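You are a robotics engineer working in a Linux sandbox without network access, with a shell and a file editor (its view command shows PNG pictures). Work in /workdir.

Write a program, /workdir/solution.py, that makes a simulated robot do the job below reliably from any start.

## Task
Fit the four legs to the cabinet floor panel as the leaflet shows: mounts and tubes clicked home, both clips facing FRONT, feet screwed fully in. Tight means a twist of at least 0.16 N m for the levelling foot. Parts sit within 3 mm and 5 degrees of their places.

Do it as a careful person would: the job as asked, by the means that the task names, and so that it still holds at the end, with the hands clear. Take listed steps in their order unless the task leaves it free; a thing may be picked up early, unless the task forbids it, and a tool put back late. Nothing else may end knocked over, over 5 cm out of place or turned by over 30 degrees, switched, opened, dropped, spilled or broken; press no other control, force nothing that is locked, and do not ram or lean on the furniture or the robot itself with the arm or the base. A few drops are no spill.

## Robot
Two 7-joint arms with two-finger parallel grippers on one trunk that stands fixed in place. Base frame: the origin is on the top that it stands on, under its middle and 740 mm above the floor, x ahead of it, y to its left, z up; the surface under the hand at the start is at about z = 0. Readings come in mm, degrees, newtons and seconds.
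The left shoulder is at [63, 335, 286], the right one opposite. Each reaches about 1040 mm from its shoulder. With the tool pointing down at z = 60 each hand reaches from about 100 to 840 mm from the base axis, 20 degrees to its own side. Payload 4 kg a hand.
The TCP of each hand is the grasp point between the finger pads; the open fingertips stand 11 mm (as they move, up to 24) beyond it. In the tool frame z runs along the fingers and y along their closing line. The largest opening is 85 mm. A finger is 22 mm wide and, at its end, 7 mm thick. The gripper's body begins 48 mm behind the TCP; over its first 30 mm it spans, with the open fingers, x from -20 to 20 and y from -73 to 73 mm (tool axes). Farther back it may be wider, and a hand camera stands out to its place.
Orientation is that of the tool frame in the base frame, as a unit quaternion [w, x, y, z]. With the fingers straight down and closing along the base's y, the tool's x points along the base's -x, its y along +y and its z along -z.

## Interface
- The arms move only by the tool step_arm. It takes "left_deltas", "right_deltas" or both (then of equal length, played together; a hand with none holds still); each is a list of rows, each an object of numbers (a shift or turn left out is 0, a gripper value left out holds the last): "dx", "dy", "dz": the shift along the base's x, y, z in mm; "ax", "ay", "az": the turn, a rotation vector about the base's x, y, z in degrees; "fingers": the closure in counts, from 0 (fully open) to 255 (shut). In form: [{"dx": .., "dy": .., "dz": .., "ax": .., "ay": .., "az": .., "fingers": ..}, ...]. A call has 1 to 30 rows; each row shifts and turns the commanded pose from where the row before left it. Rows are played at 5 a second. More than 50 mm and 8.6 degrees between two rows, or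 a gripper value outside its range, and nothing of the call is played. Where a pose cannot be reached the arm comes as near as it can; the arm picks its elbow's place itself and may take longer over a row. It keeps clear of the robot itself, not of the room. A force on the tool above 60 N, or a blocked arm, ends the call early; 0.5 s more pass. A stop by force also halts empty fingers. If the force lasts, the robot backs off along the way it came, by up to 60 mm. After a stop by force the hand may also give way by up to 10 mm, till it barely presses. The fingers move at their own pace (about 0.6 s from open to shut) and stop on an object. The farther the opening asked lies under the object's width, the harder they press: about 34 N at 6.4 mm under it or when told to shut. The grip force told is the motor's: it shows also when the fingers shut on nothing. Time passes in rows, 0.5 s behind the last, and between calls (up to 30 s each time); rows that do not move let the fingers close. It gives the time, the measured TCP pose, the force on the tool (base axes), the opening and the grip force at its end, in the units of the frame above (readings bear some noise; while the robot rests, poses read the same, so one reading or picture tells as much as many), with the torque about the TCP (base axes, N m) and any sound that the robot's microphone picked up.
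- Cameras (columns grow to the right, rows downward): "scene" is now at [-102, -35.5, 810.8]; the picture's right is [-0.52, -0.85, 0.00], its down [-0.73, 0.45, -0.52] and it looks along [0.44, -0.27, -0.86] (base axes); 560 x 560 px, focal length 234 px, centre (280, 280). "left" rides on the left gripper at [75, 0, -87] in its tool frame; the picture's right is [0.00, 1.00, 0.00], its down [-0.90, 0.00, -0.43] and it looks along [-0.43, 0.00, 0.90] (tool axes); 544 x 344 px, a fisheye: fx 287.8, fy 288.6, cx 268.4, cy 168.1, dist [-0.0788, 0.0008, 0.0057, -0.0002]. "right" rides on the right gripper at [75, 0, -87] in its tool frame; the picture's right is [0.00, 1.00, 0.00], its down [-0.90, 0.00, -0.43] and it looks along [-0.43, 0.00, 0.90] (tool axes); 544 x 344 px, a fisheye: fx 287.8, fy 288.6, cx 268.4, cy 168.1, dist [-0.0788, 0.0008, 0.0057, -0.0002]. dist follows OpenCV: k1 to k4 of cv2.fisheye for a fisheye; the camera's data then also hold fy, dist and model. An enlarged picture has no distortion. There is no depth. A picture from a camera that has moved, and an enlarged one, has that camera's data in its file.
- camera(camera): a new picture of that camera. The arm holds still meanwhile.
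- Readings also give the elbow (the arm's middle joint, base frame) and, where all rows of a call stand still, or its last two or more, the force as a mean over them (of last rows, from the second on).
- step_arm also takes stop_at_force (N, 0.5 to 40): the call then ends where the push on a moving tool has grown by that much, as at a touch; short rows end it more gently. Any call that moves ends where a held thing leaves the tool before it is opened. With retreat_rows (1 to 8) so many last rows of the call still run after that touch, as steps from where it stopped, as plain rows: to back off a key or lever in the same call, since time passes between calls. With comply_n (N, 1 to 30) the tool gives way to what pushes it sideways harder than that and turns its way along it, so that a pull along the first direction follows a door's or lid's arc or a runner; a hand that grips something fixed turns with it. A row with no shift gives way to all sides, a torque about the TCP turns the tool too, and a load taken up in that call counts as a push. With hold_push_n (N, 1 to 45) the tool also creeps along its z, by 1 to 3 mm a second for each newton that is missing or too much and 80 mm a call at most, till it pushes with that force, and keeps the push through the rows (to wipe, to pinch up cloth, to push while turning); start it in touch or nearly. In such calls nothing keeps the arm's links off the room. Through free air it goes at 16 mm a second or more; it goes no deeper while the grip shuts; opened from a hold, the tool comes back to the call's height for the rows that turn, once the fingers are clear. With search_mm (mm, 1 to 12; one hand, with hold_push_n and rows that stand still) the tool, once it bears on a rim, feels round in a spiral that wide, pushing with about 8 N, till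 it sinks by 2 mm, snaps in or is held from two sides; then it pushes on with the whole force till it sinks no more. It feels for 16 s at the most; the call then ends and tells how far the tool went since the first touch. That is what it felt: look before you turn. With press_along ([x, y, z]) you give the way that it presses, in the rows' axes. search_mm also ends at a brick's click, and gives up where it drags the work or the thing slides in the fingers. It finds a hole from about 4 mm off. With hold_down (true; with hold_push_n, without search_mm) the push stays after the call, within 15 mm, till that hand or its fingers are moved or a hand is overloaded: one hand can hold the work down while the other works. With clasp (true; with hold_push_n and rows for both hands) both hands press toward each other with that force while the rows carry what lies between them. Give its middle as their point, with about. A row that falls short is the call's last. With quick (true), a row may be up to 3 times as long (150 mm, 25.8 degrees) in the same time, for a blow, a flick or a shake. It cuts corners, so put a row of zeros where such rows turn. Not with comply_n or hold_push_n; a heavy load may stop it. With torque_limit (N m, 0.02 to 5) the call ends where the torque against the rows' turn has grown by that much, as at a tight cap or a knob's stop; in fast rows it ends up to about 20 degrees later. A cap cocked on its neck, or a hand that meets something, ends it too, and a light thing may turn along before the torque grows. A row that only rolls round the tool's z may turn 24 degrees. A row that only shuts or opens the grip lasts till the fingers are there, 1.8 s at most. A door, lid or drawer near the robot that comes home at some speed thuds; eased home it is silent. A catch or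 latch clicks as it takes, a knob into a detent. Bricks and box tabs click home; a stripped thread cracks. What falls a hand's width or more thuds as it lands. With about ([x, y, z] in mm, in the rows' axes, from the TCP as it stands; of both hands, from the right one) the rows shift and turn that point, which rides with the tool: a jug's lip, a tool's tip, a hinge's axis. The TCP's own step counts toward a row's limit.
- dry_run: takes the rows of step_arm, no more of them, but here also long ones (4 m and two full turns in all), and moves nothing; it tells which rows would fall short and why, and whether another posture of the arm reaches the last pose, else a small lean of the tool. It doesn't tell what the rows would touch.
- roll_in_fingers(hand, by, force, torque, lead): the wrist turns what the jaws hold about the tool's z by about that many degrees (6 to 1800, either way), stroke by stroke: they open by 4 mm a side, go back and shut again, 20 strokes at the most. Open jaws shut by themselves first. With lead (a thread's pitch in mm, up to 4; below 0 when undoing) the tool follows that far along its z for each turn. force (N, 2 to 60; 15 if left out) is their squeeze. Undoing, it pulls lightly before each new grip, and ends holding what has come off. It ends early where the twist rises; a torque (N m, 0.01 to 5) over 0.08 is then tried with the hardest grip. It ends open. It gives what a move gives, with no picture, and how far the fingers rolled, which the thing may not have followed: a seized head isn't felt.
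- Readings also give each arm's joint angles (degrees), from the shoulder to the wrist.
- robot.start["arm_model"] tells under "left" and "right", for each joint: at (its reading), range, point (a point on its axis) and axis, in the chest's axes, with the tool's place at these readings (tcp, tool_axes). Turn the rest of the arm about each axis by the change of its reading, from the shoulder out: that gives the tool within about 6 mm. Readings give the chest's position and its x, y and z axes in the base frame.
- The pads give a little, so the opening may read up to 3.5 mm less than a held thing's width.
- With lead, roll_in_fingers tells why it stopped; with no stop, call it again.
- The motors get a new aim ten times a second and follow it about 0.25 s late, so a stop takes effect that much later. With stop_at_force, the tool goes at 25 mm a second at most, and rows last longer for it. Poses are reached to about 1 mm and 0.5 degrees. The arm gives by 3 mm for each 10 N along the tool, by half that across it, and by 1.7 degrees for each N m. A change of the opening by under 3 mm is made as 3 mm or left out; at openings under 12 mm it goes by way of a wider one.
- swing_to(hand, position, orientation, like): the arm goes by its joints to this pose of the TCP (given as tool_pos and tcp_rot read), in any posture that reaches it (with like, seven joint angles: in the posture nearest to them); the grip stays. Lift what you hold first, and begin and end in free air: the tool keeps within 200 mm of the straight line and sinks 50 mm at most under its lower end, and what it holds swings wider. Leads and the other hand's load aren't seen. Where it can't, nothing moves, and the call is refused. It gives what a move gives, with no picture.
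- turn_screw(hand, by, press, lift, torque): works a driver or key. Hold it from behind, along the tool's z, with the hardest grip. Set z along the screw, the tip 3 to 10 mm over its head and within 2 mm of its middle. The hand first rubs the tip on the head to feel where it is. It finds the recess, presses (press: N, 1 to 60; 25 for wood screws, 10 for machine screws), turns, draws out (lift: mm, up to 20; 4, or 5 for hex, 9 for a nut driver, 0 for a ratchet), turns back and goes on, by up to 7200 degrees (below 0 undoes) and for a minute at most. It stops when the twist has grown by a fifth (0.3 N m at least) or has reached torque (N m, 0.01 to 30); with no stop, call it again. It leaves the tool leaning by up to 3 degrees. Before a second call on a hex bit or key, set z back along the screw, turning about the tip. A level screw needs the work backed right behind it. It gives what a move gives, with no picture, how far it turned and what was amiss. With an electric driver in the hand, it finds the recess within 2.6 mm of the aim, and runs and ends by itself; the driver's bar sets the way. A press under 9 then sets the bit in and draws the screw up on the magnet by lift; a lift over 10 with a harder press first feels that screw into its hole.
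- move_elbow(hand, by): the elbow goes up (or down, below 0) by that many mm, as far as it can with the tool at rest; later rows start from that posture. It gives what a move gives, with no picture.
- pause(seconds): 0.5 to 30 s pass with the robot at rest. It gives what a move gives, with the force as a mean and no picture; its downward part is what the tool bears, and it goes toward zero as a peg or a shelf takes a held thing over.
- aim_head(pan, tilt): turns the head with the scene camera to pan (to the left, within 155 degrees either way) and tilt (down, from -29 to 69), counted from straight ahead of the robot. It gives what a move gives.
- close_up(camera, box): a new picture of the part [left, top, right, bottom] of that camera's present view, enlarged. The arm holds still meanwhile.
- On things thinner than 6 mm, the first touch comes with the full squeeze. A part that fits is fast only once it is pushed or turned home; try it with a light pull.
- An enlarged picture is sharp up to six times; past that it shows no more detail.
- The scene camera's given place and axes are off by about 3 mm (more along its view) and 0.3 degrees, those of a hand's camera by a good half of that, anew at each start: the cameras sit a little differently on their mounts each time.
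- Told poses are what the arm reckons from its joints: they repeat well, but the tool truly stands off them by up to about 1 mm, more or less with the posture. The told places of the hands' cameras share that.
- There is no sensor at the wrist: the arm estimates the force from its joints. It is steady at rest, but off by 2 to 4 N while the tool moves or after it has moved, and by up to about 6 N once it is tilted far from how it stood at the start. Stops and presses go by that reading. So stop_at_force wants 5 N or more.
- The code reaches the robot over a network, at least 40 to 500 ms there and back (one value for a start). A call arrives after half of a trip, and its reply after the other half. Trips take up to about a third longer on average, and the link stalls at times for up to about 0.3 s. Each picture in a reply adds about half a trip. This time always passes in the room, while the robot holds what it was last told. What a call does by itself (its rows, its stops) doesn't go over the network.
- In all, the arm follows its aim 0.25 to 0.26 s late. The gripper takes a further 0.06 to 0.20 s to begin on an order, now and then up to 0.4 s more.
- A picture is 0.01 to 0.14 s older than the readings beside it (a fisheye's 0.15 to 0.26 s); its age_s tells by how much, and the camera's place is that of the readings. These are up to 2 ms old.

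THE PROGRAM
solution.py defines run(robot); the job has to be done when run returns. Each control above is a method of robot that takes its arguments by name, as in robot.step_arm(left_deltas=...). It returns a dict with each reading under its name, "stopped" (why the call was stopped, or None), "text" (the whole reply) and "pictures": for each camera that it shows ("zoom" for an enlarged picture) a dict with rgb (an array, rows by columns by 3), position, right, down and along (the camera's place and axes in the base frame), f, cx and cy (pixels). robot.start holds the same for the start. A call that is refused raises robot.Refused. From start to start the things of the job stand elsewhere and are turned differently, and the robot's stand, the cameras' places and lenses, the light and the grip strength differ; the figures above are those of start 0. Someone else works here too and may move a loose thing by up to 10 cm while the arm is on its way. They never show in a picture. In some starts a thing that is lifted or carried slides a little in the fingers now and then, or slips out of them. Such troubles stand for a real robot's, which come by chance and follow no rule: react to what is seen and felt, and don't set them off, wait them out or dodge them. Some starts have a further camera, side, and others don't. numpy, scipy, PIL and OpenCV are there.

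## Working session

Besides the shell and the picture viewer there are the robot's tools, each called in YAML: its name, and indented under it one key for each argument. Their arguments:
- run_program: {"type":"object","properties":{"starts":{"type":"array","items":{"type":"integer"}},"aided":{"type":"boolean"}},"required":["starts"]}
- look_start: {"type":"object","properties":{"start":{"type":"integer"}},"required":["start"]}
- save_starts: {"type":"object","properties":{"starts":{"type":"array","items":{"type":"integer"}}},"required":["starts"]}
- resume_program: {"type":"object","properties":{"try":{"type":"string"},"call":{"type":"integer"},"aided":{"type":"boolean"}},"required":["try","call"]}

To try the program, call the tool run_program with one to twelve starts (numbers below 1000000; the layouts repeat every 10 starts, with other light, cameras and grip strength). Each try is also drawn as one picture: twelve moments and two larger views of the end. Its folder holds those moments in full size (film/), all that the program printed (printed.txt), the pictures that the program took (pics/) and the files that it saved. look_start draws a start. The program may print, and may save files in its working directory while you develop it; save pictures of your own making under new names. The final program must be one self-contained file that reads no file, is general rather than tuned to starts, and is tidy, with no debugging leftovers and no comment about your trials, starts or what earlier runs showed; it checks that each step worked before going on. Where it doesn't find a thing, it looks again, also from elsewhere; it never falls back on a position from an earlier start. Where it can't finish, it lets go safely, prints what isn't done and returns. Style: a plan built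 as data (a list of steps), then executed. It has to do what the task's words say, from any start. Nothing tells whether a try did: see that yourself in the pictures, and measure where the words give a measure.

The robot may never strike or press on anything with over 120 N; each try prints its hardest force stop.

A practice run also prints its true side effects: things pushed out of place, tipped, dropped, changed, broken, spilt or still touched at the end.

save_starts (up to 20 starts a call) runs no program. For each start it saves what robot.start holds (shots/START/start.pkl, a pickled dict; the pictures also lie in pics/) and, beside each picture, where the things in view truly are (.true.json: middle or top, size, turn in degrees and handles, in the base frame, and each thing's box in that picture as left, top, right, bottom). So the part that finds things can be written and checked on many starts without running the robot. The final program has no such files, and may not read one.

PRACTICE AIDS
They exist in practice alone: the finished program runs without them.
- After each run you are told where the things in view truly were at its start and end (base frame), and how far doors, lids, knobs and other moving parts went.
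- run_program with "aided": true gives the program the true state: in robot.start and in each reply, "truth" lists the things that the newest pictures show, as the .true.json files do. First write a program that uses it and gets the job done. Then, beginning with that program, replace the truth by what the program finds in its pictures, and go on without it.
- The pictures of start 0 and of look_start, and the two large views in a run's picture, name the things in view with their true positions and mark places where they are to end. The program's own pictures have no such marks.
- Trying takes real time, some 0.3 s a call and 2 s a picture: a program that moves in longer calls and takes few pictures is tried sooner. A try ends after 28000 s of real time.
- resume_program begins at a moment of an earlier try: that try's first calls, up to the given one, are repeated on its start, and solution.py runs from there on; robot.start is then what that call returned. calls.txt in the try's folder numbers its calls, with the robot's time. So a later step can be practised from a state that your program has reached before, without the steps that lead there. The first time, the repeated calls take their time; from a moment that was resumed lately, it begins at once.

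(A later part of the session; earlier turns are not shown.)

```bash
cd /workdir/dev && ls -la . src && wc -l src/* && cat build.sh && cat src/x_e6.py 2>/dev/null || cat x_e6.py
```

```text
.:
total 160
drwxr-xr-x 4 agent agent 4096 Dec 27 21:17 .
drwxr-xr-x 8 agent agent 4096 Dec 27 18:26 ..
-rw-r--r-- 1 agent agent 4088 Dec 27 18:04 base.py
-rwxr-xr-x 1 agent agent  228 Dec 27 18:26 build.sh
-rwxr-xr-x 1 agent agent  373 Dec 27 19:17 lg.sh
-rw-r--r-- 1 agent agent 1837 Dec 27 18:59 lib.py
-rw-r--r-- 1 agent agent  410 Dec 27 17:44 mont.py
drwxr-xr-x 3 agent agent 4096 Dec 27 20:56 old
-rwxr-xr-x 1 agent agent  616 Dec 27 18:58 ov.sh
-rwxr-xr-x 1 agent agent  368 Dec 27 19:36 sq.sh
drwxr-xr-x 2 agent agent 4096 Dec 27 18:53 src
-rw-r--r-- 1 agent agent  366 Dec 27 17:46 t1.py
-rw-r--r-- 1 agent agent 1435 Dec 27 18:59 t10.py
-rw-r--r-- 1 agent agent  587 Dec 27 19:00 t11.py
-rw-r--r-- 1 agent agent  753 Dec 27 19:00 t12.py
-rw-r--r-- 1 agent agent  572 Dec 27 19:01 t13.py
-rw-r--r-- 1 agent agent  619 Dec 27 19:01 t14.py
-rw-r--r-- 1 agent agent 3176 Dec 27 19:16 t15.py
-rw-r--r-- 1 agent agent  789 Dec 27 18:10 t2.py
-rw-r--r-- 1 agent agent  307 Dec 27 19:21 t20.py
-rw-r--r-- 1 agent agent  654 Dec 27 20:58 t21.py
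-rw-r--r-- 1 agent agent  281 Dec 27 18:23 t3.py
-rw-r--r-- 1 agent agent 1001 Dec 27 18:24 t4.py
-rw-r--r-- 1 agent agent 1678 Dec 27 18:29 t5.py
-rw-r--r-- 1 agent agent 1189 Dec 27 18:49 t6.py
-rw-r--r-- 1 agent agent 1352 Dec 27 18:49 t7.py
-rw-r--r-- 1 agent agent  412 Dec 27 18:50 t8.py
-rw-r--r-- 1 agent agent  604 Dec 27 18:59 t9.py
-rw-r--r-- 1 agent agent 1170 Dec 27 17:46 util.py
-rw-r--r-- 1 agent agent 2210 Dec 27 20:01 x_e1.py
-rw-r--r-- 1 agent agent 1689 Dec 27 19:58 x_e2.py
-rw-r--r-- 1 agent agent 1209 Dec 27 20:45 x_e3.py
-rw-r--r-- 1 agent agent  188 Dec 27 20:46 x_e4.py
-rw-r--r-- 1 agent agent  518 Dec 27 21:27 x_e5.py
-rw-r--r-- 1 agent agent 1119 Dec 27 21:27 x_e6.py
-rw-r--r-- 1 agent agent 5498 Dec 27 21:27 x_log.py
-rw-r--r-- 1 agent agent 1460 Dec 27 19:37 x_model.py
-rw-r--r-- 1 agent agent  234 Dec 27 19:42 x_res.py
-rw-r--r-- 1 agent agent 2065 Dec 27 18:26 x_survey.py

src:
total 100
drwxr-xr-x 2 agent agent  4096 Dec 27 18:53 .
drwxr-xr-x 4 agent agent  4096 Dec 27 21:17 ..
-rw-r--r-- 1 agent agent  3980 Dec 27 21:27 a_geom.py
-rw-r--r-- 1 agent agent 14061 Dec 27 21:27 b_models.py
-rw-r--r-- 1 agent agent 16421 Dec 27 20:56 c_vision.py
-rw-r--r-- 1 agent agent 13391 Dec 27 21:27 d_arm.py
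-rw-r--r-- 1 agent agent  6167 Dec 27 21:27 e_world.py
-rw-r--r-- 1 agent agent 27522 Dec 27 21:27 f_job.py
  117 src/a_geom.py
  272 src/b_models.py
  313 src/c_vision.py
  263 src/d_arm.py
  129 src/e_world.py
  538 src/f_job.py
 1632 total
#!/bin/bash
# build.sh [extra.py ...]: concatenates the sources and extras into solution.py
cd /workdir/dev
cat src/[a-y]_*.py "$@" > /workdir/solution.py
python3 -m py_compile /workdir/solution.py && wc -l /workdir/solution.py
def run(robot):
    job=setup(robot,(376,-179,19),('mtf','mt','mtc','mtc'),(558,-187,0)); a=job.arm; L=job.link
    s=job.world.sites['back left']; job.hold=FOOT.grip
    def at(y): return s.home(FOOT)@FOOT.grip.grasp(y,0)
    F=lambda:np.r_[L.call('pause',seconds=0.5)['right_ft_force'],a.reading('torque')]
    for pre in (0,12,24):
      for name,step in (('x',(0.5,0,0,0,0,0)),('-x',(-0.5,0,0,0,0,0)),('y',(0,0.5,0,0,0,0)),('rx',(0,0,0,0.3,0,0))):
        job.travel(raised(at(0),40),68); a.move(at(0),mm=10); a.settle(at(0)); f0=F(); a.grip(0); p0=a.pose
        if pre: a.push(pre)
        n=len(L.sounds); hist=[F()-f0]
        for k in range(9):
            if 'pop' in L.sounds[n:]: break
            a.play([step]); hist.append(F()-f0)
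        d=difference(p0,a.pose)
        a.play([-np.array(step)*(len(hist)-1)]); a.push(2,3); a.grip(68); a.move(raised(at(0),40),mm=20)
        z=''.join(x[0] for x in L.sounds[n:]); 
        _print(pre,name,len(hist)-1,z,'d',d[[0,1,3]],'first',hist[0][:3],'last',hist[max(-2,-len(hist))][:3],np.round(hist[max(-2,-len(hist))][3:5]*10))
        if not mend(job,s): return
```

```bash
cd /workdir/dev && cat src/a_geom.py src/b_models.py
```

```text
"""Fits four legs to the cabinet floor panel: mounts, tubes, two clips, feet.

Lengths are mm and angles degrees; poses are 4 x 4 matrices in the base frame.
"""
import re

import cv2
import numpy as np
from scipy.optimize import least_squares, linear_sum_assignment
from scipy.spatial.transform import Rotation

# ---------------------------------------------------------------- geometry

UP = np.array([0.0, 0.0, 1.0])
FINGERS_DOWN = np.diag([1.0, -1.0, -1.0, 1.0])


def frame(place=(0, 0, 0), yaw=0.0, pitch=0.0, roll=0.0):
    """Pose (or stack of poses) from a place and turns about z, y and x."""
    place = np.asarray(place, float)
    x, y, z, a, b, c = np.broadcast_arrays(place[..., 0], place[..., 1], place[..., 2],
                                           np.radians(yaw), np.radians(pitch), np.radians(roll))
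    ca, sa, cb, sb, cc, sc = np.cos(a), np.sin(a), np.cos(b), np.sin(b), np.cos(c), np.sin(c)
    zero = np.zeros_like(x)
    rows = [[ca * cb, ca * sb * sc - sa * cc, ca * sb * cc + sa * sc, x],
            [sa * cb, sa * sb * sc + ca * cc, sa * sb * cc - ca * sc, y],
            [-sb, cb * sc, cb * cc, z],
            [zero, zero, zero, zero + 1]]
    return np.moveaxis(np.array(rows), (0, 1), (-2, -1))


def tool(place, yaw, tilt=0.0, roll=0.0):
    """Tool pose whose camera side heads to yaw and whose wrist leans that way by tilt."""
    return frame(place, yaw, tilt, roll) @ FINGERS_DOWN


def angles(pose):
    """Yaw, pitch and roll of a pose."""
    return np.degrees(np.stack([np.arctan2(pose[..., 1, 0], pose[..., 0, 0]),
                                np.arcsin(np.clip(-pose[..., 2, 0], -1, 1)),
                                np.arctan2(pose[..., 2, 1], pose[..., 2, 2])], -1))


def yaw_of(pose):
    return angles(pose)[..., 0]


def lean_of(pose):
    """Angle between a pose's z and the vertical."""
    return between(pose[..., :3, 2], UP)


def wrap(angle, period=360.0):
    return (angle + period / 2) % period - period / 2


def inverse(pose):
    return np.linalg.inv(pose)


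def apply(pose, points):
    """Points of a pose's own frame in the frame that the pose is given in."""
    points = np.asarray(points, float)
    moved = points @ np.swapaxes(pose[..., :3, :3], -1, -2)
    return moved + (pose[..., None, :3, 3] if points.ndim > 1 else pose[..., :3, 3])


def shifted(pose, by):
    return frame(by) @ pose


def raised(pose, height):
    return shifted(pose, (0, 0, height))


def nudge(step):
    """Pose from a shift and a rotation vector."""
    pose = frame(step[:3])
    pose[:3, :3] = Rotation.from_rotvec(step[3:], degrees=True).as_matrix()
    return pose


def difference(start, end):
    """Shift and rotation vector, along the base axes, that lead from one pose to another."""
    turn = Rotation.from_matrix(end[..., :3, :3] @ np.swapaxes(start[..., :3, :3], -1, -2))
    return np.concatenate([end[..., :3, 3] - start[..., :3, 3], turn.as_rotvec(degrees=True)], -1)


def apart(a, b):
    """Level distance between two poses."""
    return np.linalg.norm(a[..., :2, 3] - b[..., :2, 3], axis=-1)


def unit(vectors):
    return vectors / np.maximum(np.linalg.norm(vectors, axis=-1, keepdims=True), 1e-9)


def between(a, b):
    """Angle between two unit vectors."""
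    return np.degrees(np.arccos(np.clip(np.sum(a * b, -1), -1, 1)))


def arc(radius, centre=(0, 0), start=0.0, end=360.0, pieces=None):
    pieces = pieces or max(3, int(abs(end - start) / 360 * max(16, 3.2 * radius)))
    turn = np.radians(np.linspace(start, end, pieces + 1))
    return np.c_[np.cos(turn), np.sin(turn)] * radius + centre


def rectangle(x0, x1, y0, y1, corner=0.0):
    """Closed anticlockwise outline."""
    corners = [(x1 - corner, y1 - corner), (x0 + corner, y1 - corner),
               (x0 + corner, y0 + corner), (x1 - corner, y0 + corner)]
    if corner:
        corners = np.vstack([arc(corner, c, 90 * k, 90 * k + 90, 5) for k, c in enumerate(corners)])
    return np.vstack([corners, corners[:1]])


# ---------------------------------------------------------------- shapes of the things

GREY, WARM, BLUE = range(3)  # picture channels: brightness, wood against grey, white against wood

# The panel's frame lies on its top, amid the holes, with FRONT toward -x.
PANEL_TOP = 19.0
SITES = {"back left": (80, 95), "back right": (80, -95), "front left": (-80, 95), "front right": (-80, -95)}
HOLES = np.array([(x, y + side) for x, y in SITES.values() for side in (-32, 32)], float)
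LETTERING = np.array([(x, y, 0) for x in range(-128, -111) for y in range(-42, 43)], float)


class Shape:
    """A thing as the camera knows it: convex solids, which hide, and edges, which show.

    An edge counts where it lies on the outline of the whole; a mark counts wherever its face is
    seen. `sign` tells whether the outer side is the brighter one (0: either).
    """

    def __init__(self, middle=0.0, least=40, channel=WARM, sign=1, spacing=2.0):
        self.middle, self.least = middle * UP, least
        self.channel, self.sign, self.spacing = channel, sign, spacing
        self.solids, self.cones, self.corners = [], [], np.zeros((0, 3))
        self.table = np.zeros((0, 16))

    def line(self, start, end, face, side, mark=False, channel=None, sign=None, weight=1.0):
        start, along = np.asarray(start, float), np.subtract(end, start)
        count = max(1, round(np.linalg.norm(along) / self.spacing))
        rest = np.r_[unit(along), face, side, mark, self.channel if channel is None else channel,
                     self.sign if sign is None else sign, weight]
        points = start + np.outer((np.arange(count) + 0.5) / count, along)
        self.table = np.vstack([self.table, np.c_[points, np.tile(rest, (count, 1))]])

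    def rim(self, outline, z, up=1, **kind):
        """Edges round a level face; the outer side lies to the right of the outline's run."""
        for a, b in zip(outline[:-1], outline[1:]):
            side = unit(np.array([b[1] - a[1], a[0] - b[0], 0.0]))
            self.line(np.r_[a, z], np.r_[b, z], up * UP, side, **kind)

    def solid(self, outline, z0, z1, inset=0.3):
        run = np.diff(outline, axis=0)
        sides = unit(np.c_[run[:, 1], -run[:, 0], np.zeros(len(run))])
        planes = np.c_[sides, np.sum(sides[:, :2] * outline[:-1], 1)]
        planes = np.vstack([planes, [0, 0, 1, z1], [0, 0, -1, -z0]])
        self.solids.append(planes - [0, 0, 0, inset])
        self.corners = np.vstack([self.corners] + [np.c_[outline, np.full(len(outline), z)] for z in (z0, z1)])
        return sides

    def prism(self, outline, z0, z1, weight=1.0):
        sides = self.solid(outline, z0, z1)
        self.rim(outline, z0, -1, weight=weight)
        self.rim(outline, z1, weight=weight)
        if len(sides) == 4:
            for corner, before, after in zip(outline, np.roll(sides, 1, 0), sides):
                self.line(np.r_[corner, z0], np.r_[corner, z1], before, after, weight=weight)

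    def cylinder(self, radius, z0, z1, centre=(0, 0), weight=1.0, top=True):
        self.solid(arc(radius, centre, pieces=20), z0, z1, 0.2)
        self.cones.append((centre, radius, z0, z1, weight))
        self.rim(arc(radius, centre), z0, -1, weight=weight)
        if top:
            self.rim(arc(radius, centre), z1, weight=weight)

    def hides(self, eye, points, beyond=False):
        """Which lines of sight run through a solid, ahead of their points or (beyond) anywhere."""
        hidden = np.zeros(len(points), bool)
        for planes in self.solids:
            rate = (points - eye) @ planes[:, :3].T
            reach = (planes[:, 3] - planes[:, :3] @ eye) / np.where(abs(rate) < 1e-9, 1e-9, rate)
            enter = np.where(rate < -1e-9, reach, 0).max(1)
            leave = np.where(rate > -1e-9, reach, np.where(beyond, 9.0, 1.0)[..., None]).min(1)
            hidden |= enter < leave
        return hidden

    def edges(self, eye):
        """Edge points seen from the eye: rows of point, tangent, outward, channel, sign, weight."""
        table = self.table
        sight = unit(eye - table[:, :3])
        face, side = np.sum(sight * table[:, 6:9], 1), np.sum(sight * table[:, 9:12], 1)
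        mark = table[:, 12] > 0
        outward = table[:, 9:12] + table[:, 6:9] * ~mark[:, None]
        rows = np.c_[table[:, :6], outward, table[:, 13:], mark][np.where(mark, face > 0.15, face * side < 0)]
        for centre, radius, z0, z1, weight in self.cones:
            off = eye[:2] - centre
            if np.hypot(*off) > 1.3 * radius:
                heights = np.arange(z0 + self.spacing / 2, z1, self.spacing)
                for way in (-1, 1):
                    turn = np.arctan2(off[1], off[0]) + way * np.arccos(radius / np.hypot(*off))
                    out = np.array([np.cos(turn), np.sin(turn), 0])
                    points = np.r_[centre, 0] + radius * out + np.outer(heights, UP)
                    rest = np.r_[UP, out, self.channel, self.sign, weight, 0]
                    rows = np.vstack([rows, np.c_[points, np.tile(rest, (len(points), 1))]])
        return rows[~self.hides(eye, rows[:, :3], rows[:, 12] == 0), :12]


def mount_shape():
    """Origin under the middle of the plate, x along the plate."""
    shape = Shape(12, 100)
    shape.prism(rectangle(-41.8, 41.8, -23.8, 23.8, 9), 0, 4.3)
    shape.cylinder(20.9, 4, 28.5, top=False)
    shape.rim(arc(20.5), 28.5, mark=True, channel=GREY, sign=0, weight=0.5)
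    shape.rim(rectangle(-12.55, 12.55, -12.55, 12.55), 28.5, mark=True, channel=GREY, sign=1)
    for x in (-32, 32):
        shape.cylinder(4.8, -11, 0, (x, 0), top=False)
        shape.rim(arc(4.1, (x, 0)), 5.7, mark=True, channel=GREY, sign=-1)
    return shape


def tube_shape(spigot=True, body=1.0):
    """Origin under the spigot, x square to one of its sides; `body` weighs the outline."""
    shape = Shape(60, 80)
    shape.cylinder(16.9, 19.5, 88.8, weight=body)
    shape.rim(arc(11.3), 88.7, mark=True, channel=GREY, sign=1)
    shape.rim(arc(12.3), 89.8, mark=True, channel=GREY, sign=0)
    shape.rim(arc(16), 89.8, mark=True, channel=GREY, sign=0)
    if spigot:
        outline = rectangle(-11.9, 11.9, -11.9, 11.9, 1.5)
        shape.solid(outline, 0.5, 20)
        for start, end in zip(outline[5:-1:6], outline[6::6]):
            shape.line(np.r_[start, 0.5], np.r_[end, 0.5], -UP, np.r_[unit(start + end), 0], weight=4.0)
        for corner in rectangle(-10.4, 10.4, -10.4, 10.4)[:4]:
            shape.cones.append((corner, 1.5, 0.5, 20, 2.0))
    return shape


def clip_shape(near=True):
    """Origin under the middle of the ring, the plate toward -x; from afar it is just white."""
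    shape = Shape(16, 70, BLUE, 0 if near else -1)
    for start in range(30, 330, 30):
        first, last = max(start - 2, 30), min(start + 32, 330)
        piece = np.vstack([arc(21, (0, 0), first, last, 2), arc(17.4, (0, 0), last, first, 1)])
        shape.solid(np.vstack([piece, piece[:1]]), 1.8, 17.4)
    shape.solid(rectangle(-24.5, -19, -8, 8), 1.8, 17.4)
    shape.prism(rectangle(-27.7, -24.6, -20.8, 20.8), 0.2, 27.7)
    ring = np.vstack([arc(21, (0, 0), 203, 330), arc(17.2, (0, 0), 330, 30), arc(21, (0, 0), 30, 157)])
    shape.rim(ring, 17.4, mark=True)
    shape.rim(ring, 1.8, -1, mark=not near)
    for way in (-1, 1) if near else ():
        out = np.array([np.cos(np.radians(30)), way * np.sin(np.radians(30)), 0])
        for radius, side in ((21, out), (17.2, -out)):
            shape.line(radius * out + 1.8 * UP, radius * out + 17.4 * UP, way * np.cross(out, UP), side)
        for x, face in ((-24, 1), (-28.2, -1)):
            dot = np.c_[np.full(11, x), arc(1.9, (13.8 * way, 20.4), pieces=10)]
            for start, end in zip(dot[:-1], dot[1:]):
                shape.line(start, end, (face, 0, 0), unit(start + end - 2 * dot[:-1].mean(0)), True, GREY, 1, 3.0)
    return shape


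def foot_shape():
    """Origin under the stem."""
    shape = Shape(38, 60)
    shape.cylinder(10, 0, 22, weight=0.3, top=False)
    shape.cylinder(17, 22, 32, weight=0.3, top=False)
    shape.cylinder(25.3, 33.2, 43, weight=0.3)
    shape.rim(arc(18), 45, mark=True, channel=GREY, sign=-1, weight=2.0)
    return shape


def holes_shape(centres):
    shape = Shape(0, 10 * len(centres), GREY)
    for centre in centres:
        shape.rim(arc(5.2, centre), 0, mark=True)
    return shape


def leaflet_shape():
    """The leaflet's face; origin in the middle of its lower edge, x toward its back."""
    shape = Shape(0, 80, BLUE, -1, 8.0)
    corners = np.array([[0, -210, 0], [140, -210, 265], [140, 210, 265], [0, 210, 0.0]])
    face = unit(np.array([-265.0, 0, 140]))
    for start, end in zip(corners, np.roll(corners, -1, 0)):
        shape.line(start, end, face, unit(np.cross(end - start, face)), mark=True)
    shape.solid(rectangle(0, 193, -210, 210), 0, 265)
    shape.solids[0] = np.vstack([shape.solids[0], np.r_[face, -0.3]])
    return shape


def finger_shape(width):
    """The gripper at an opening, in the tool's frame."""
    shape = Shape()
    for y0, y1, x, z0, z1 in ((0, 8, 11.5, -18, tip_reach(width) + 0.5), (5, 16, 9, -12, 14),
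                              (3, 32, 19, -60, -10), (-width, 0, 30, -100, -48)):
        shape.solid(rectangle(-x, x, width / 2 + y0, width / 2 + y1), z0, z1, -0.5)
        shape.solid(rectangle(-x, x, -width / 2 - y1, -width / 2 - y0), z0, z1, -0.5)
    return shape


def tip_reach(width):
    """How far the fingertips stand beyond the TCP."""
    return np.sqrt(57.15 ** 2 - (width / 2 - 5.2) ** 2) - 32.3


class Grip:
    """A way to pinch a part, given in the part's frame.

    centre: the middle of the pinch; depth: how far under it the fingertips may reach;
    width, opening: the fingers on the part and round it; jaws: the ways that the hand may face.
    """

    def __init__(self, centre, depth, width, opening, jaws=range(0, 360, 15)):
        self.centre, self.depth, self.width, self.opening = np.array(centre, float), depth, width, opening
        self.jaws = np.array(jaws)

    def grasp(self, jaw, tilt):
        """The tool's pose in the part's frame."""
        lean = np.radians(np.minimum(np.abs(tilt), 40))
        overlap = np.clip((self.depth - 11 * np.sin(lean)) / np.cos(lean), 6.5, np.where(np.abs(tilt) > 40, 8, 20))
        return tool(self.centre, jaw, tilt) @ frame(np.multiply.outer(overlap - tip_reach(self.width), UP))

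    def choices(self, tilts):
        """All jaws with each of the tilts: the jaws, the tilts and the grasps."""
        jaws, tilts = (values.ravel() for values in np.meshgrid(self.jaws, tilts))
        return jaws, tilts, self.grasp(jaws, tilts)


class Kind:
    """A sort of part.

    stands: heights at which it is laid out; step: the turn between the yaws that a search tries;
    lies: pitch and roll of each way that it can rest; floors: least scores of a scan and of a fit;
    footprint: half sizes, rounding and underside; turns: those about z that leave it as it was;
    grips: the first fits it, all may turn it over; seat: its origin over the panel's top;
    entry: how far it slides in; push: the force that clicks it home; yaw: its turn on the panel.
    """

    def __init__(self, name, count, shape, **traits):
        self.name, self.count, self.shape, self.far_shape, self.standing = name, count, shape, shape, shape
        self.top, self.push, self.yaw, self.step = shape.corners[:, 2].max(), 0, 0.0, 360
        self.__dict__.update(traits)
        self.grip = self.grips[0]

    def rests(self):
        """The poses in which it is laid out, each with the yaws to try."""
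        return [(frame(height * UP), np.arange(0, 360 / len(self.turns), self.step)) for height in self.stands]

    def tumbles(self):
        """All poses in which it can lie on a level face, each with the yaws to try."""
        found = []
        for pitch, roll in self.lies:
            pose = frame(pitch=pitch, roll=roll)
            level = pitch % 180 == roll % 180 == 0
            found.append((raised(pose, -apply(pose, self.shape.corners)[:, 2].min()),
                          np.arange(0, 360 / len(self.turns) if level else 360, 15)))
        return found

    def blindness(self, jaw, tilt):
        """How badly the hand's camera sees the part's turn, or how ill the part sits, in a grasp."""
        jaw = np.radians(jaw)
        if self is TUBE:
            return np.maximum(-tilt, 0) / 2 + abs(np.cos(2 * jaw))
        return {MOUNT: abs(np.cos(jaw)), CLIP: 8 * abs(np.sin(jaw))}.get(self, 0)


MOUNT = Kind("mount", 4, mount_shape(), stands=(19,), step=7.5, floors=(0.68, 0.72),
             lies=((0, 0), (0, 30), (0, 97), (131, 0), (180, 0)), footprint=(33, 15, 9, -11), turns=(0, 180),
             grips=[Grip((0, 0, 19), 12, 41.5, 62), Grip((0, 0, 2), 0, 47.6, 68, (0, 180))],
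             seat=0, entry=11, push=42, yaw=90.0)
TUBE = Kind("tube", 4, tube_shape(), far_shape=tube_shape(False), standing=tube_shape(False, 0.3),
            stands=(10,), floors=(0.66, 0.42), lies=((0, 0), (90, 0), (180, 0)), footprint=(0, 0, 17, 0),
            turns=(0, 90, 180, 270), grips=[Grip((0, 0, 68), 16.5, 34, 56), Grip((0, 0, 42), 0, 34, 56)],
            seat=9, entry=20, push=30)
CLIP = Kind("clip", 2, clip_shape(), far_shape=clip_shape(False), stands=(0,), step=12, floors=(0.58, 0.55),
            lies=((0, 0), (-90, 0), (90, 0), (166, 0), (0, 90), (0, -90)), footprint=(12, 6, 16, 0), turns=(0,),
            grips=[Grip((0, 0, 15), 9, 42, 54, (0, 15, -15, 180, 165, -165)), Grip((-4.7, 0, 10), 0, 46, 62, (90, 270))],
            seat=29, entry=70, yaw=1.5)
FOOT = Kind("foot", 4, foot_shape(), stands=(0, 8), floors=(0.78, 0.8), lies=((0, 0), (65, 0), (80, 0), (180, 0)),
            footprint=(0, 0, 26, 30), turns=range(0, 360, 15), grips=[Grip((0, 0, 38), 7.5, 51.5, 68), Grip((0, 0, 9), 0, 20, 45)],
            seat=89, entry=10)
SIDE_GRIP = Grip((0, 0, 59), 0, 34, 56)  # on a tube, between clip and foot
KINDS = (MOUNT, FOOT, CLIP, TUBE)
HOLE_PAIR, LEAFLET = holes_shape([(0, -32), (0, 32)]), leaflet_shape()
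THREAD_PITCH, THREAD_LENGTH = 4.0, 13.0
```

```bash
cd /workdir/dev && cat src/d_arm.py src/e_world.py
```

```text
# ---------------------------------------------------------------- moving

DOWN = [0, 0, -1]


class Trouble(Exception):
    """A step did not work out; it may be tried anew."""


def block(pose, half_x, half_y, top, rounding=0.0, bottom=0.0):
    """An upright obstacle: a box, or with rounding alone a cylinder."""
    return [pose[0, 3], pose[1, 3], np.radians(yaw_of(pose)), half_x, half_y, rounding, top, bottom]


def hand_balls(width):
    """Balls (x, y, z, radius) in the tool's frame that fill the hand."""
    balls = [(75, 0, -94, 23), (0, 0, -110, 42), (0, 0, -155, 44), (0, 0, -205, 48), (0, 0, -255, 48),
             (0, 0, -305, 50)]
    for side in (-1, 1):
        y = width / 2
        balls += [(x, side * (y + 3.5), tip_reach(width) - 4, 4) for x in (-7, 7)]
        balls += [(0, side * (y + 6), -2, 10), (0, side * (y + 14), -24, 15), (0, side * (y / 2 + 34), -56, 18),
                  (0, side * 22, -72, 22), (52, side * 22, -172, 27)]
    return np.array(balls, float)


def clearance(poses, balls, obstacles):
    """Least gap between the balls and the obstacles or the table, for each tool pose."""
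    centres = apply(poses, balls[:, :3])[..., None, :]
    x, y, yaw, half_x, half_y, rounding, top, bottom = np.array(obstacles).T
    dx, dy = centres[..., 0] - x, centres[..., 1] - y
    along = np.maximum(abs(dx * np.cos(yaw) + dy * np.sin(yaw)) - half_x, 0)
    across = np.maximum(abs(dy * np.cos(yaw) - dx * np.sin(yaw)) - half_y, 0)
    gaps = np.hypot(np.maximum(np.hypot(along, across) - rounding, 0), centres[..., 2] - np.clip(centres[..., 2], bottom, top))
    return np.min(np.minimum(gaps.min(-1), centres[..., 0, 2]) - balls[:, 3], -1)


def straight(start, end, pieces=8):
    step = difference(start, end)
    poses = [nudge(np.r_[0, 0, 0, share * step[3:]]) @ start for share in np.linspace(0, 1, pieces + 1)]
    poses = np.array(poses)
    poses[:, :3, 3] = np.linspace(start[:3, 3], end[:3, 3], pieces + 1)
    return poses


class Link:
    """The robot, its newest readings and all that it has heard."""

    def __init__(self, robot):
        self.robot, self.readings, self.sounds = robot, dict(robot.start), []

    def call(self, control, **arguments):
        try:
            reply = getattr(self.robot, control)(**arguments)
        except self.robot.Refused as refusal:
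            raise Trouble(f"{control} was refused: {refusal}")
        self.readings.update(reply)
        for line in reply["text"].splitlines():
            self.sounds += re.findall("snap|pop", line) if line.startswith("heard") else []
        return reply

    @property
    def latches(self):
        """How many more latches have been heard to snap shut than to pop open."""
        return self.sounds.count("snap") - self.sounds.count("pop")

    def close_up(self, camera, lens, pose, points, least):
        """An enlarged picture that holds the points, as far as the camera sees them."""
        size = np.array(lens["rgb"].shape[1::-1])
        pixels = np.clip(project(lens, pose, points), 0, size)
        side = int(np.clip(np.ptp(pixels, axis=0).max() * 1.1, least, size.min()))
        left, top = np.clip((pixels.min(0) + pixels.max(0) - side) / 2, 0, size - side).astype(int).tolist()
        return self.call("close_up", camera=camera, box=[left, top, left + side, top + side])["pictures"]["zoom"]


class Arm:
    def __init__(self, link, name):
        self.link, self.name = link, name
        model = link.readings["arm_model"][name]
        joints = np.array(model["point"] + [model["tcp"]])
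        self.shoulder = np.r_[joints[0, :2], joints[1, 2]] + link.readings["chest position"]
        self.upper, self.fore, self.hand = np.linalg.norm(np.diff(joints[1::2], axis=0), axis=1)
        self.neighbour = block(frame(self.shoulder * [1, -1, 1]), 0, 0, 800, 85)  # the other, parked arm
        self.lens = link.readings["pictures"][name]
        self.mounting = inverse(self.pose) @ camera_pose(self.lens)
        self.calibrated, self.parked = False, False
        self.load = None  # shape and pose, in the tool's frame, of what the fingers hold

    def reading(self, what):
        return self.link.readings[f"{self.name}_{what}"]

    @property
    def pose(self):
        w, x, y, z = self.reading("tcp_rot")
        pose = frame(self.reading("tool_pos"))
        pose[:3, :3] = Rotation.from_quat([x, y, z, w]).as_matrix()
        return pose

    @property
    def width(self):
        return float(np.clip(self.reading("width"), 0, 85))

    def polar(self, poses):
        """The wrist's bearing and distance from the shoulder, the TCP's height and the hand's turns."""
        wrist = poses[..., :3, 3] - self.hand * poses[..., :3, 2] - self.shoulder
        bearing = np.degrees(np.arctan2(wrist[..., 1], wrist[..., 0]))
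        yaw, tilt, roll = np.moveaxis(angles(poses @ FINGERS_DOWN), -1, 0)
        return np.stack([bearing, np.hypot(wrist[..., 0], wrist[..., 1]), poses[..., 2, 3],
                         wrap(yaw - bearing), tilt, roll], -1)

    def from_polar(self, values):
        bearing, radius, height, twist, tilt, roll = np.moveaxis(np.asarray(values, float), -1, 0)
        poses = tool((0, 0, 0), bearing + twist, tilt, roll)
        out = np.stack([np.cos(np.radians(bearing)), np.sin(np.radians(bearing))], -1)
        poses[..., :2, 3] = self.shoulder[:2] + radius[..., None] * out + self.hand * poses[..., :2, 2]
        poses[..., 2, 3] = height
        return poses

    def strain(self, poses):
        """How near the arm is to its limits at each pose: 0 at ease, 1 at the bound."""
        wrist = poses[..., :3, 3] - self.hand * poses[..., :3, 2] - self.shoulder
        upper = unit(self.elbow(wrist))
        forearm = unit(wrist - self.upper * upper)
        span = np.linalg.norm(wrist, axis=-1)
        bend = np.degrees(np.arccos(np.clip((span ** 2 - self.upper ** 2 - self.fore ** 2)
                                            / (2 * self.upper * self.fore), -1, 1)))
        hinge, level = np.cross(forearm, poses[..., :3, 2]), unit(np.cross(UP, wrist))
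        forward = np.sum(hinge * level, -1)
        hinge = unit(hinge * np.sign(forward)[..., None] + 0.3 * level)
        flex, turn = between(forearm, poses[..., :3, 2]), between(hinge, -poses[..., :3, 1])
        bearing, radius, _, twist, _, roll = np.moveaxis(self.polar(poses), -1, 0)
        return np.max([np.clip(0.5 - 1.5 * forward, 0, 0.9), (bend - 125) / 17, (50 - bend) / 30, (flex - 90) / 20,
                       (turn - 100) / 55, (abs(twist) - 90) / 55, (abs(bearing) - 120) / 35, (220 - radius) / 60,
                       (lean_of(poses @ FINGERS_DOWN) - 45) / 30, (abs(roll) - 8) / 17], 0)

    def elbow(self, wrist):
        """The elbow's highest place, from the shoulder, for a wrist given from the shoulder."""
        span, way = np.linalg.norm(wrist, axis=-1, keepdims=True), unit(wrist)
        along = (span ** 2 + self.upper ** 2 - self.fore ** 2) / (2 * span)
        return along * way + np.sqrt(np.maximum(self.upper ** 2 - along ** 2, 0)) * unit(UP - way * way[..., 2:])

    def balls(self, width=None):
        balls = hand_balls(self.width if width is None else width)
        if self.load:
            corners = apply(self.load[1], self.load[0].corners[::3])
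            balls = np.vstack([balls, np.c_[corners, np.zeros(len(corners))]])
        return balls

    def play(self, steps, fingers=None, **options):
        """Plays rows of shifts and turns; returns why they were stopped, if they were."""
        rows = [dict(zip(("dx", "dy", "dz", "ax", "ay", "az"), map(float, step))) for step in steps]
        if fingers is not None:
            rows[0]["fingers"] = int(np.clip((85 - fingers) * 2.97, 0, 255)) if fingers else 255
        self.parked = False
        for first in range(0, len(rows), 30):
            reply = self.link.call("step_arm", **{f"{self.name}_deltas": rows[first:first + 30]}, **options)
            if reply["stopped"] or "out of reach" in reply["text"]:
                return reply["stopped"] or "out of reach"
        return None

    def follow(self, path, mm=40.0, degrees=8.0, rest=1, **options):
        """Runs along a path of poses with an easy start and end."""
        steps = difference(path[:-1], path[1:])
        times = np.maximum(np.linalg.norm(steps[:, :3], axis=1) / mm, np.linalg.norm(steps[:, 3:], axis=1) / degrees)
        times = np.r_[0, np.cumsum(times + 1e-9)]
        pace = np.ones(int(np.ceil(times[-1] + (mm > 10))))
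        pace[[0, -1]] = 0.5 if mm > 10 else 1.0
        marks = np.cumsum(pace) / pace.sum() * times[-1]
        poses = [path[0]]
        for mark in np.interp(marks, times, np.arange(len(path))):
            index = min(int(mark), len(steps) - 1)
            pose = nudge(np.r_[0, 0, 0, (mark - index) * steps[index, 3:]]) @ path[index]
            pose[:3, 3] = path[index, :3, 3] + (mark - index) * steps[index, :3]
            poses.append(pose)
        poses = np.array(poses)
        return self.play(np.vstack([difference(poses[:-1], poses[1:]), np.zeros((rest, 6))]), **options)

    def move(self, goal, **options):
        return self.follow(straight(self.pose, goal, 1), **options)

    def off(self, goal):
        """How far the tool is from a pose, in mm or degrees; its height counts half."""
        step = difference(self.pose, goal)
        return max(np.linalg.norm(step[:3] * [1, 1, 0.5]), np.linalg.norm(step[3:]))

    def settle(self, goal, within=0.6):
        """Corrects the pose by a part of what is missing, as the joints stick and then jump."""
        for _ in range(3):
            if self.off(goal) > within:
                step = 0.7 * difference(self.pose, goal)
                count = int(max(np.linalg.norm(step[:3]) / 10, np.linalg.norm(step[3:]) / 4)) + 1
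                self.play([step / count] * count)

    def grip(self, opening):
        """Opens the fingers to a width, or shuts them (0)."""
        self.play([np.zeros(6)], fingers=opening)

    def push(self, force, rows=5, **options):
        """Bears down with a force for a while."""
        self.play(np.zeros((rows, 6)), hold_push_n=force, press_along=DOWN, **options)

    def press(self, force, latches):
        """Pushes down, harder and harder, till so many latches are shut."""
        for share in (0.4, 0.7, 0.85, 1.0):
            if self.link.latches < latches:
                self.push(share * force)
        self.push(2, 3)

    def twist(self):
        """The torque on the tool about the vertical, as a mean."""
        return self.link.call("pause", seconds=1.0)[f"{self.name}_torque"][2]

    def route(self, goal, obstacles, width=None):
        """A path that rises as far as needed, swings about the shoulder and sinks to the goal."""
        start, balls = self.pose, self.balls(width)
        ends = self.polar(np.array([start, goal]))
        share = np.linspace(0, 1, 25)
        allowed = max(1.05, self.strain(np.array([start, goal])).max() + 0.05)
        floors = np.arange(ends[:, 2].min(), 420, 15)
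        for floor, bulge in sorted(((f, b) for f in floors for b in (0, 50, -70, -140, -210)),
                                   key=lambda way: way[0] + abs(way[1]) / 2):
            values = ends[0] + np.outer(share, ends[1] - ends[0])
            values[:, 1] += bulge * np.sin(np.pi * share)
            values[:, 2] = np.maximum(values[:, 2], floor)
            swing = self.from_polar(values)
            if self.strain(swing).max() <= allowed and clearance(swing, balls, obstacles).min() >= 12 and (
                    clearance(swing, balls, [self.neighbour]).min() >= 0):
                return np.concatenate([[start], swing, [goal]])
        raise Trouble(f"no free way for the {self.name} hand")

    def lift_elbow(self):
        wrist = self.pose[:3, 3] - self.hand * self.pose[:3, 2] - self.shoulder
        sag = self.shoulder[2] + self.elbow(wrist)[2] - self.reading("elbow")[2]
        if sag > 15 and self.wound > 30:
            self.link.call("move_elbow", hand=self.name, by=float(sag))

    @property
    def wound(self):
        """How far the upper arm has turned away from its plain posture."""
        joints = self.reading("joint angles")
        return max(abs(joints[2]), -3 * joints[1])

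    def unwind(self):
        """Turns the shoulder and the upper arm back to their plain posture; the tool stays."""
        bearing = self.polar(self.pose)[0] * self.link.readings["arm_model"][self.name]["axis"][0][2]
        joints = self.reading("joint angles")
        self.link.call("swing_to", hand=self.name, position=list(self.reading("tool_pos")),
                       orientation=list(self.reading("tcp_rot")),
                       like=[float(bearing), 5.0, 0.0, joints[3], 0.0, abs(joints[5]), 0.0])

    def blockers(self, pose, load=True):
        found = [(finger_shape(self.width), pose)]
        return found + ([(self.load[0], pose @ self.load[1])] if self.load and load else [])

    def look(self, points=None, load=True):
        """A view from the hand's camera: the whole, or a close-up of the points."""
        if points is None:
            picture = self.link.call("camera", camera=self.name)["pictures"][self.name]
        else:
            picture = self.link.close_up(self.name, self.lens, self.pose @ self.mounting, points, 90)
        return View(picture, self.pose @ self.mounting, self.blockers(self.pose, load))



# ---------------------------------------------------------------- what is where

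LEVEL = [3, 3, 0.01, 0.01, 0.01, 8]  # spread of a fit that may only shift and turn on the table
CELLS = np.array([(x, y, 0) for x in np.arange(-130, 800, CELL) for y in np.arange(-1000, 1000, CELL)], float)


class Part:
    """`strayed`: it fell, was moved or was set aside, and may be in the way."""

    def __init__(self, kind, pose, strayed=False):
        self.kind, self.pose, self.strayed, self.tries = kind, pose, strayed, 0

    @property
    def middle(self):
        return apply(self.pose, self.kind.shape.middle)

    def obstacle(self, margin=0.0):
        corners = apply(self.pose, self.kind.shape.corners)
        if lean_of(self.pose) < 10:
            half_x, half_y, rounding, bottom = self.kind.footprint
            return block(self.pose, half_x, half_y, corners[:, 2].max(), rounding + margin, self.pose[2, 3] + bottom)
        radius = np.linalg.norm((corners - self.middle)[:, :2], axis=1).max()
        return block(frame(self.middle), 0, 0, corners[:, 2].max(), radius + margin)


class Site:
    """The place of one leg, the parts that sit there and how far its foot has been turned."""

    def __init__(self, pose, front):
        self.pose, self.kinds, self.turned = pose, [], 0.0
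        self.needs = (MOUNT, TUBE, CLIP, FOOT) if front else (MOUNT, TUBE, FOOT)

    def home(self, kind):
        sunk = min(self.turned / 360 * THREAD_PITCH, THREAD_LENGTH) if kind is FOOT else 0.0
        return self.pose @ frame((kind.seat - sunk) * UP, kind.yaw)

    def parts(self):
        return [Part(kind, self.home(kind)) for kind in self.kinds]

    def target(self):
        """The shape that the next part goes into or over, and its pose."""
        for kind in (TUBE, MOUNT):
            if kind in self.kinds:
                return kind.standing, self.home(kind)
        return HOLE_PAIR, self.pose


class World:
    """The panel, the leaflet and the parts, as far as they have been seen."""

    def __init__(self, shoulders):
        self.panel, self.leaflet, self.sites, self.loose, self.holders = None, None, {}, [], []
        self.robot = [block(frame(shoulder), 0, 0, 340, 50) for shoulder in shoulders]
        self.robot += [block(frame(), 0, 0, 900, 40), block(frame(), 80, 50, 45)]

    def set_panel(self, pose):
        self.panel = pose
        self.sites = {name: Site(pose @ frame((x, y, 0)), x < 0) for name, (x, y) in SITES.items()}

    def parts(self, but=None):
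        """All known parts but one loose part or those of one site."""
        seated = [part for site in self.sites.values() if site is not but for part in site.parts()]
        return seated + [part for part in self.loose if part is not but]

    def lying(self, kind):
        return [part for part in self.loose if part.kind is kind]

    @property
    def latches(self):
        """How many of the seated parts should be latched."""
        return sum(kind.push > 0 for site in self.sites.values() for kind in site.kinds)

    def missing(self, kind):
        return kind.count - sum(part.kind is kind for part in self.parts())

    def obstacles(self, but=None):
        found = self.robot + self.holders + [part.obstacle() for part in self.parts(but)]
        middle = self.panel @ frame((-5, 0, 0))
        found += [block(middle, 135, 150, PANEL_TOP), block(middle, 154, 118, 12), block(middle, 98, 168, 12)]
        if self.leaflet is None:
            return found + [block(self.panel @ frame((285, 0, 0)), 105, 260, 270)]
        return found + [block(self.leaflet @ frame((96 + k * 14, 0, 0)), 100 - k * 14, 214, 53 * (k + 1) + 3)
                        for k in range(5)]

    def hazards(self):
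        """What a travelling hand passes over: obstacles, parts that may have been moved, and clutter."""
        if self.panel is None:
            return self.robot + [block(frame(), 2000, 2000, 270)]
        unseen = 105 if self.missing(TUBE) > 0 else 45
        return self.obstacles() + [part.obstacle(100) for part in self.loose] + [block(frame(), 2000, 2000, unseen)]

    def finds(self, view, kind, rests, cells=CELLS):
        """Poses at which a view seems to show parts of a kind that aren't known, best first."""
        if self.leaflet is not None:
            view.blockers.append((LEAFLET, self.leaflet))
        for _, pose in scan(view, kind.far_shape, rests, cells, kind.floors[0]):
            if not self.explained(Part(kind, pose), view.eye):
                yield pose

    def explained(self, find, eye):
        """Whether a find stands where a known part does, or is only a known part's picture."""
        crown = find.middle + 0.9 * (find.kind.top - find.kind.shape.middle[2]) * find.pose[2, 2] * UP
        for part in self.parts():
            back = inverse(part.pose)
            if np.linalg.norm((find.middle - part.middle)[:2]) < 32 or (
                    find.kind is not CLIP and part.kind.shape.hides(apply(back, eye), apply(back, [crown]), True)[0]):
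                return True
        return False

    def take_in(self, view):
        """Adds the parts that a view shows as they are laid out."""
        for kind in KINDS:
            for pose in self.finds(view, kind, kind.rests()) if self.missing(kind) > 0 else ():
                pose, score, _ = fit([view], kind.far_shape, pose, LEVEL)
                if score > kind.floors[1]:
                    self.loose.append(Part(kind, pose))

    def infer_holders(self):
        """Mounts sit in a board; tubes stand in a row along a block, their spigots square to it."""
        self.holders = [block(part.pose, 57, 36, 19) for part in self.lying(MOUNT)]
        tubes = self.lying(TUBE)
        gaps = np.array([(a.pose[:2, 3] - b.pose[:2, 3]) @ [1, 1j] for a in tubes for b in tubes if a is not b])
        gaps = gaps[abs(wrap(abs(gaps), 80)) < 8]
        for part in tubes if len(gaps) else ():
            part.pose = frame(part.pose[:3, 3], np.angle(np.sum(gaps ** 2), deg=True) / 2)
            away = np.sign(part.pose[:3, 1] @ (part.pose - self.panel)[:3, 3])
            self.holders.append(block(part.pose @ frame((0, 39 * away, 0)), 40, 64, 30))
```

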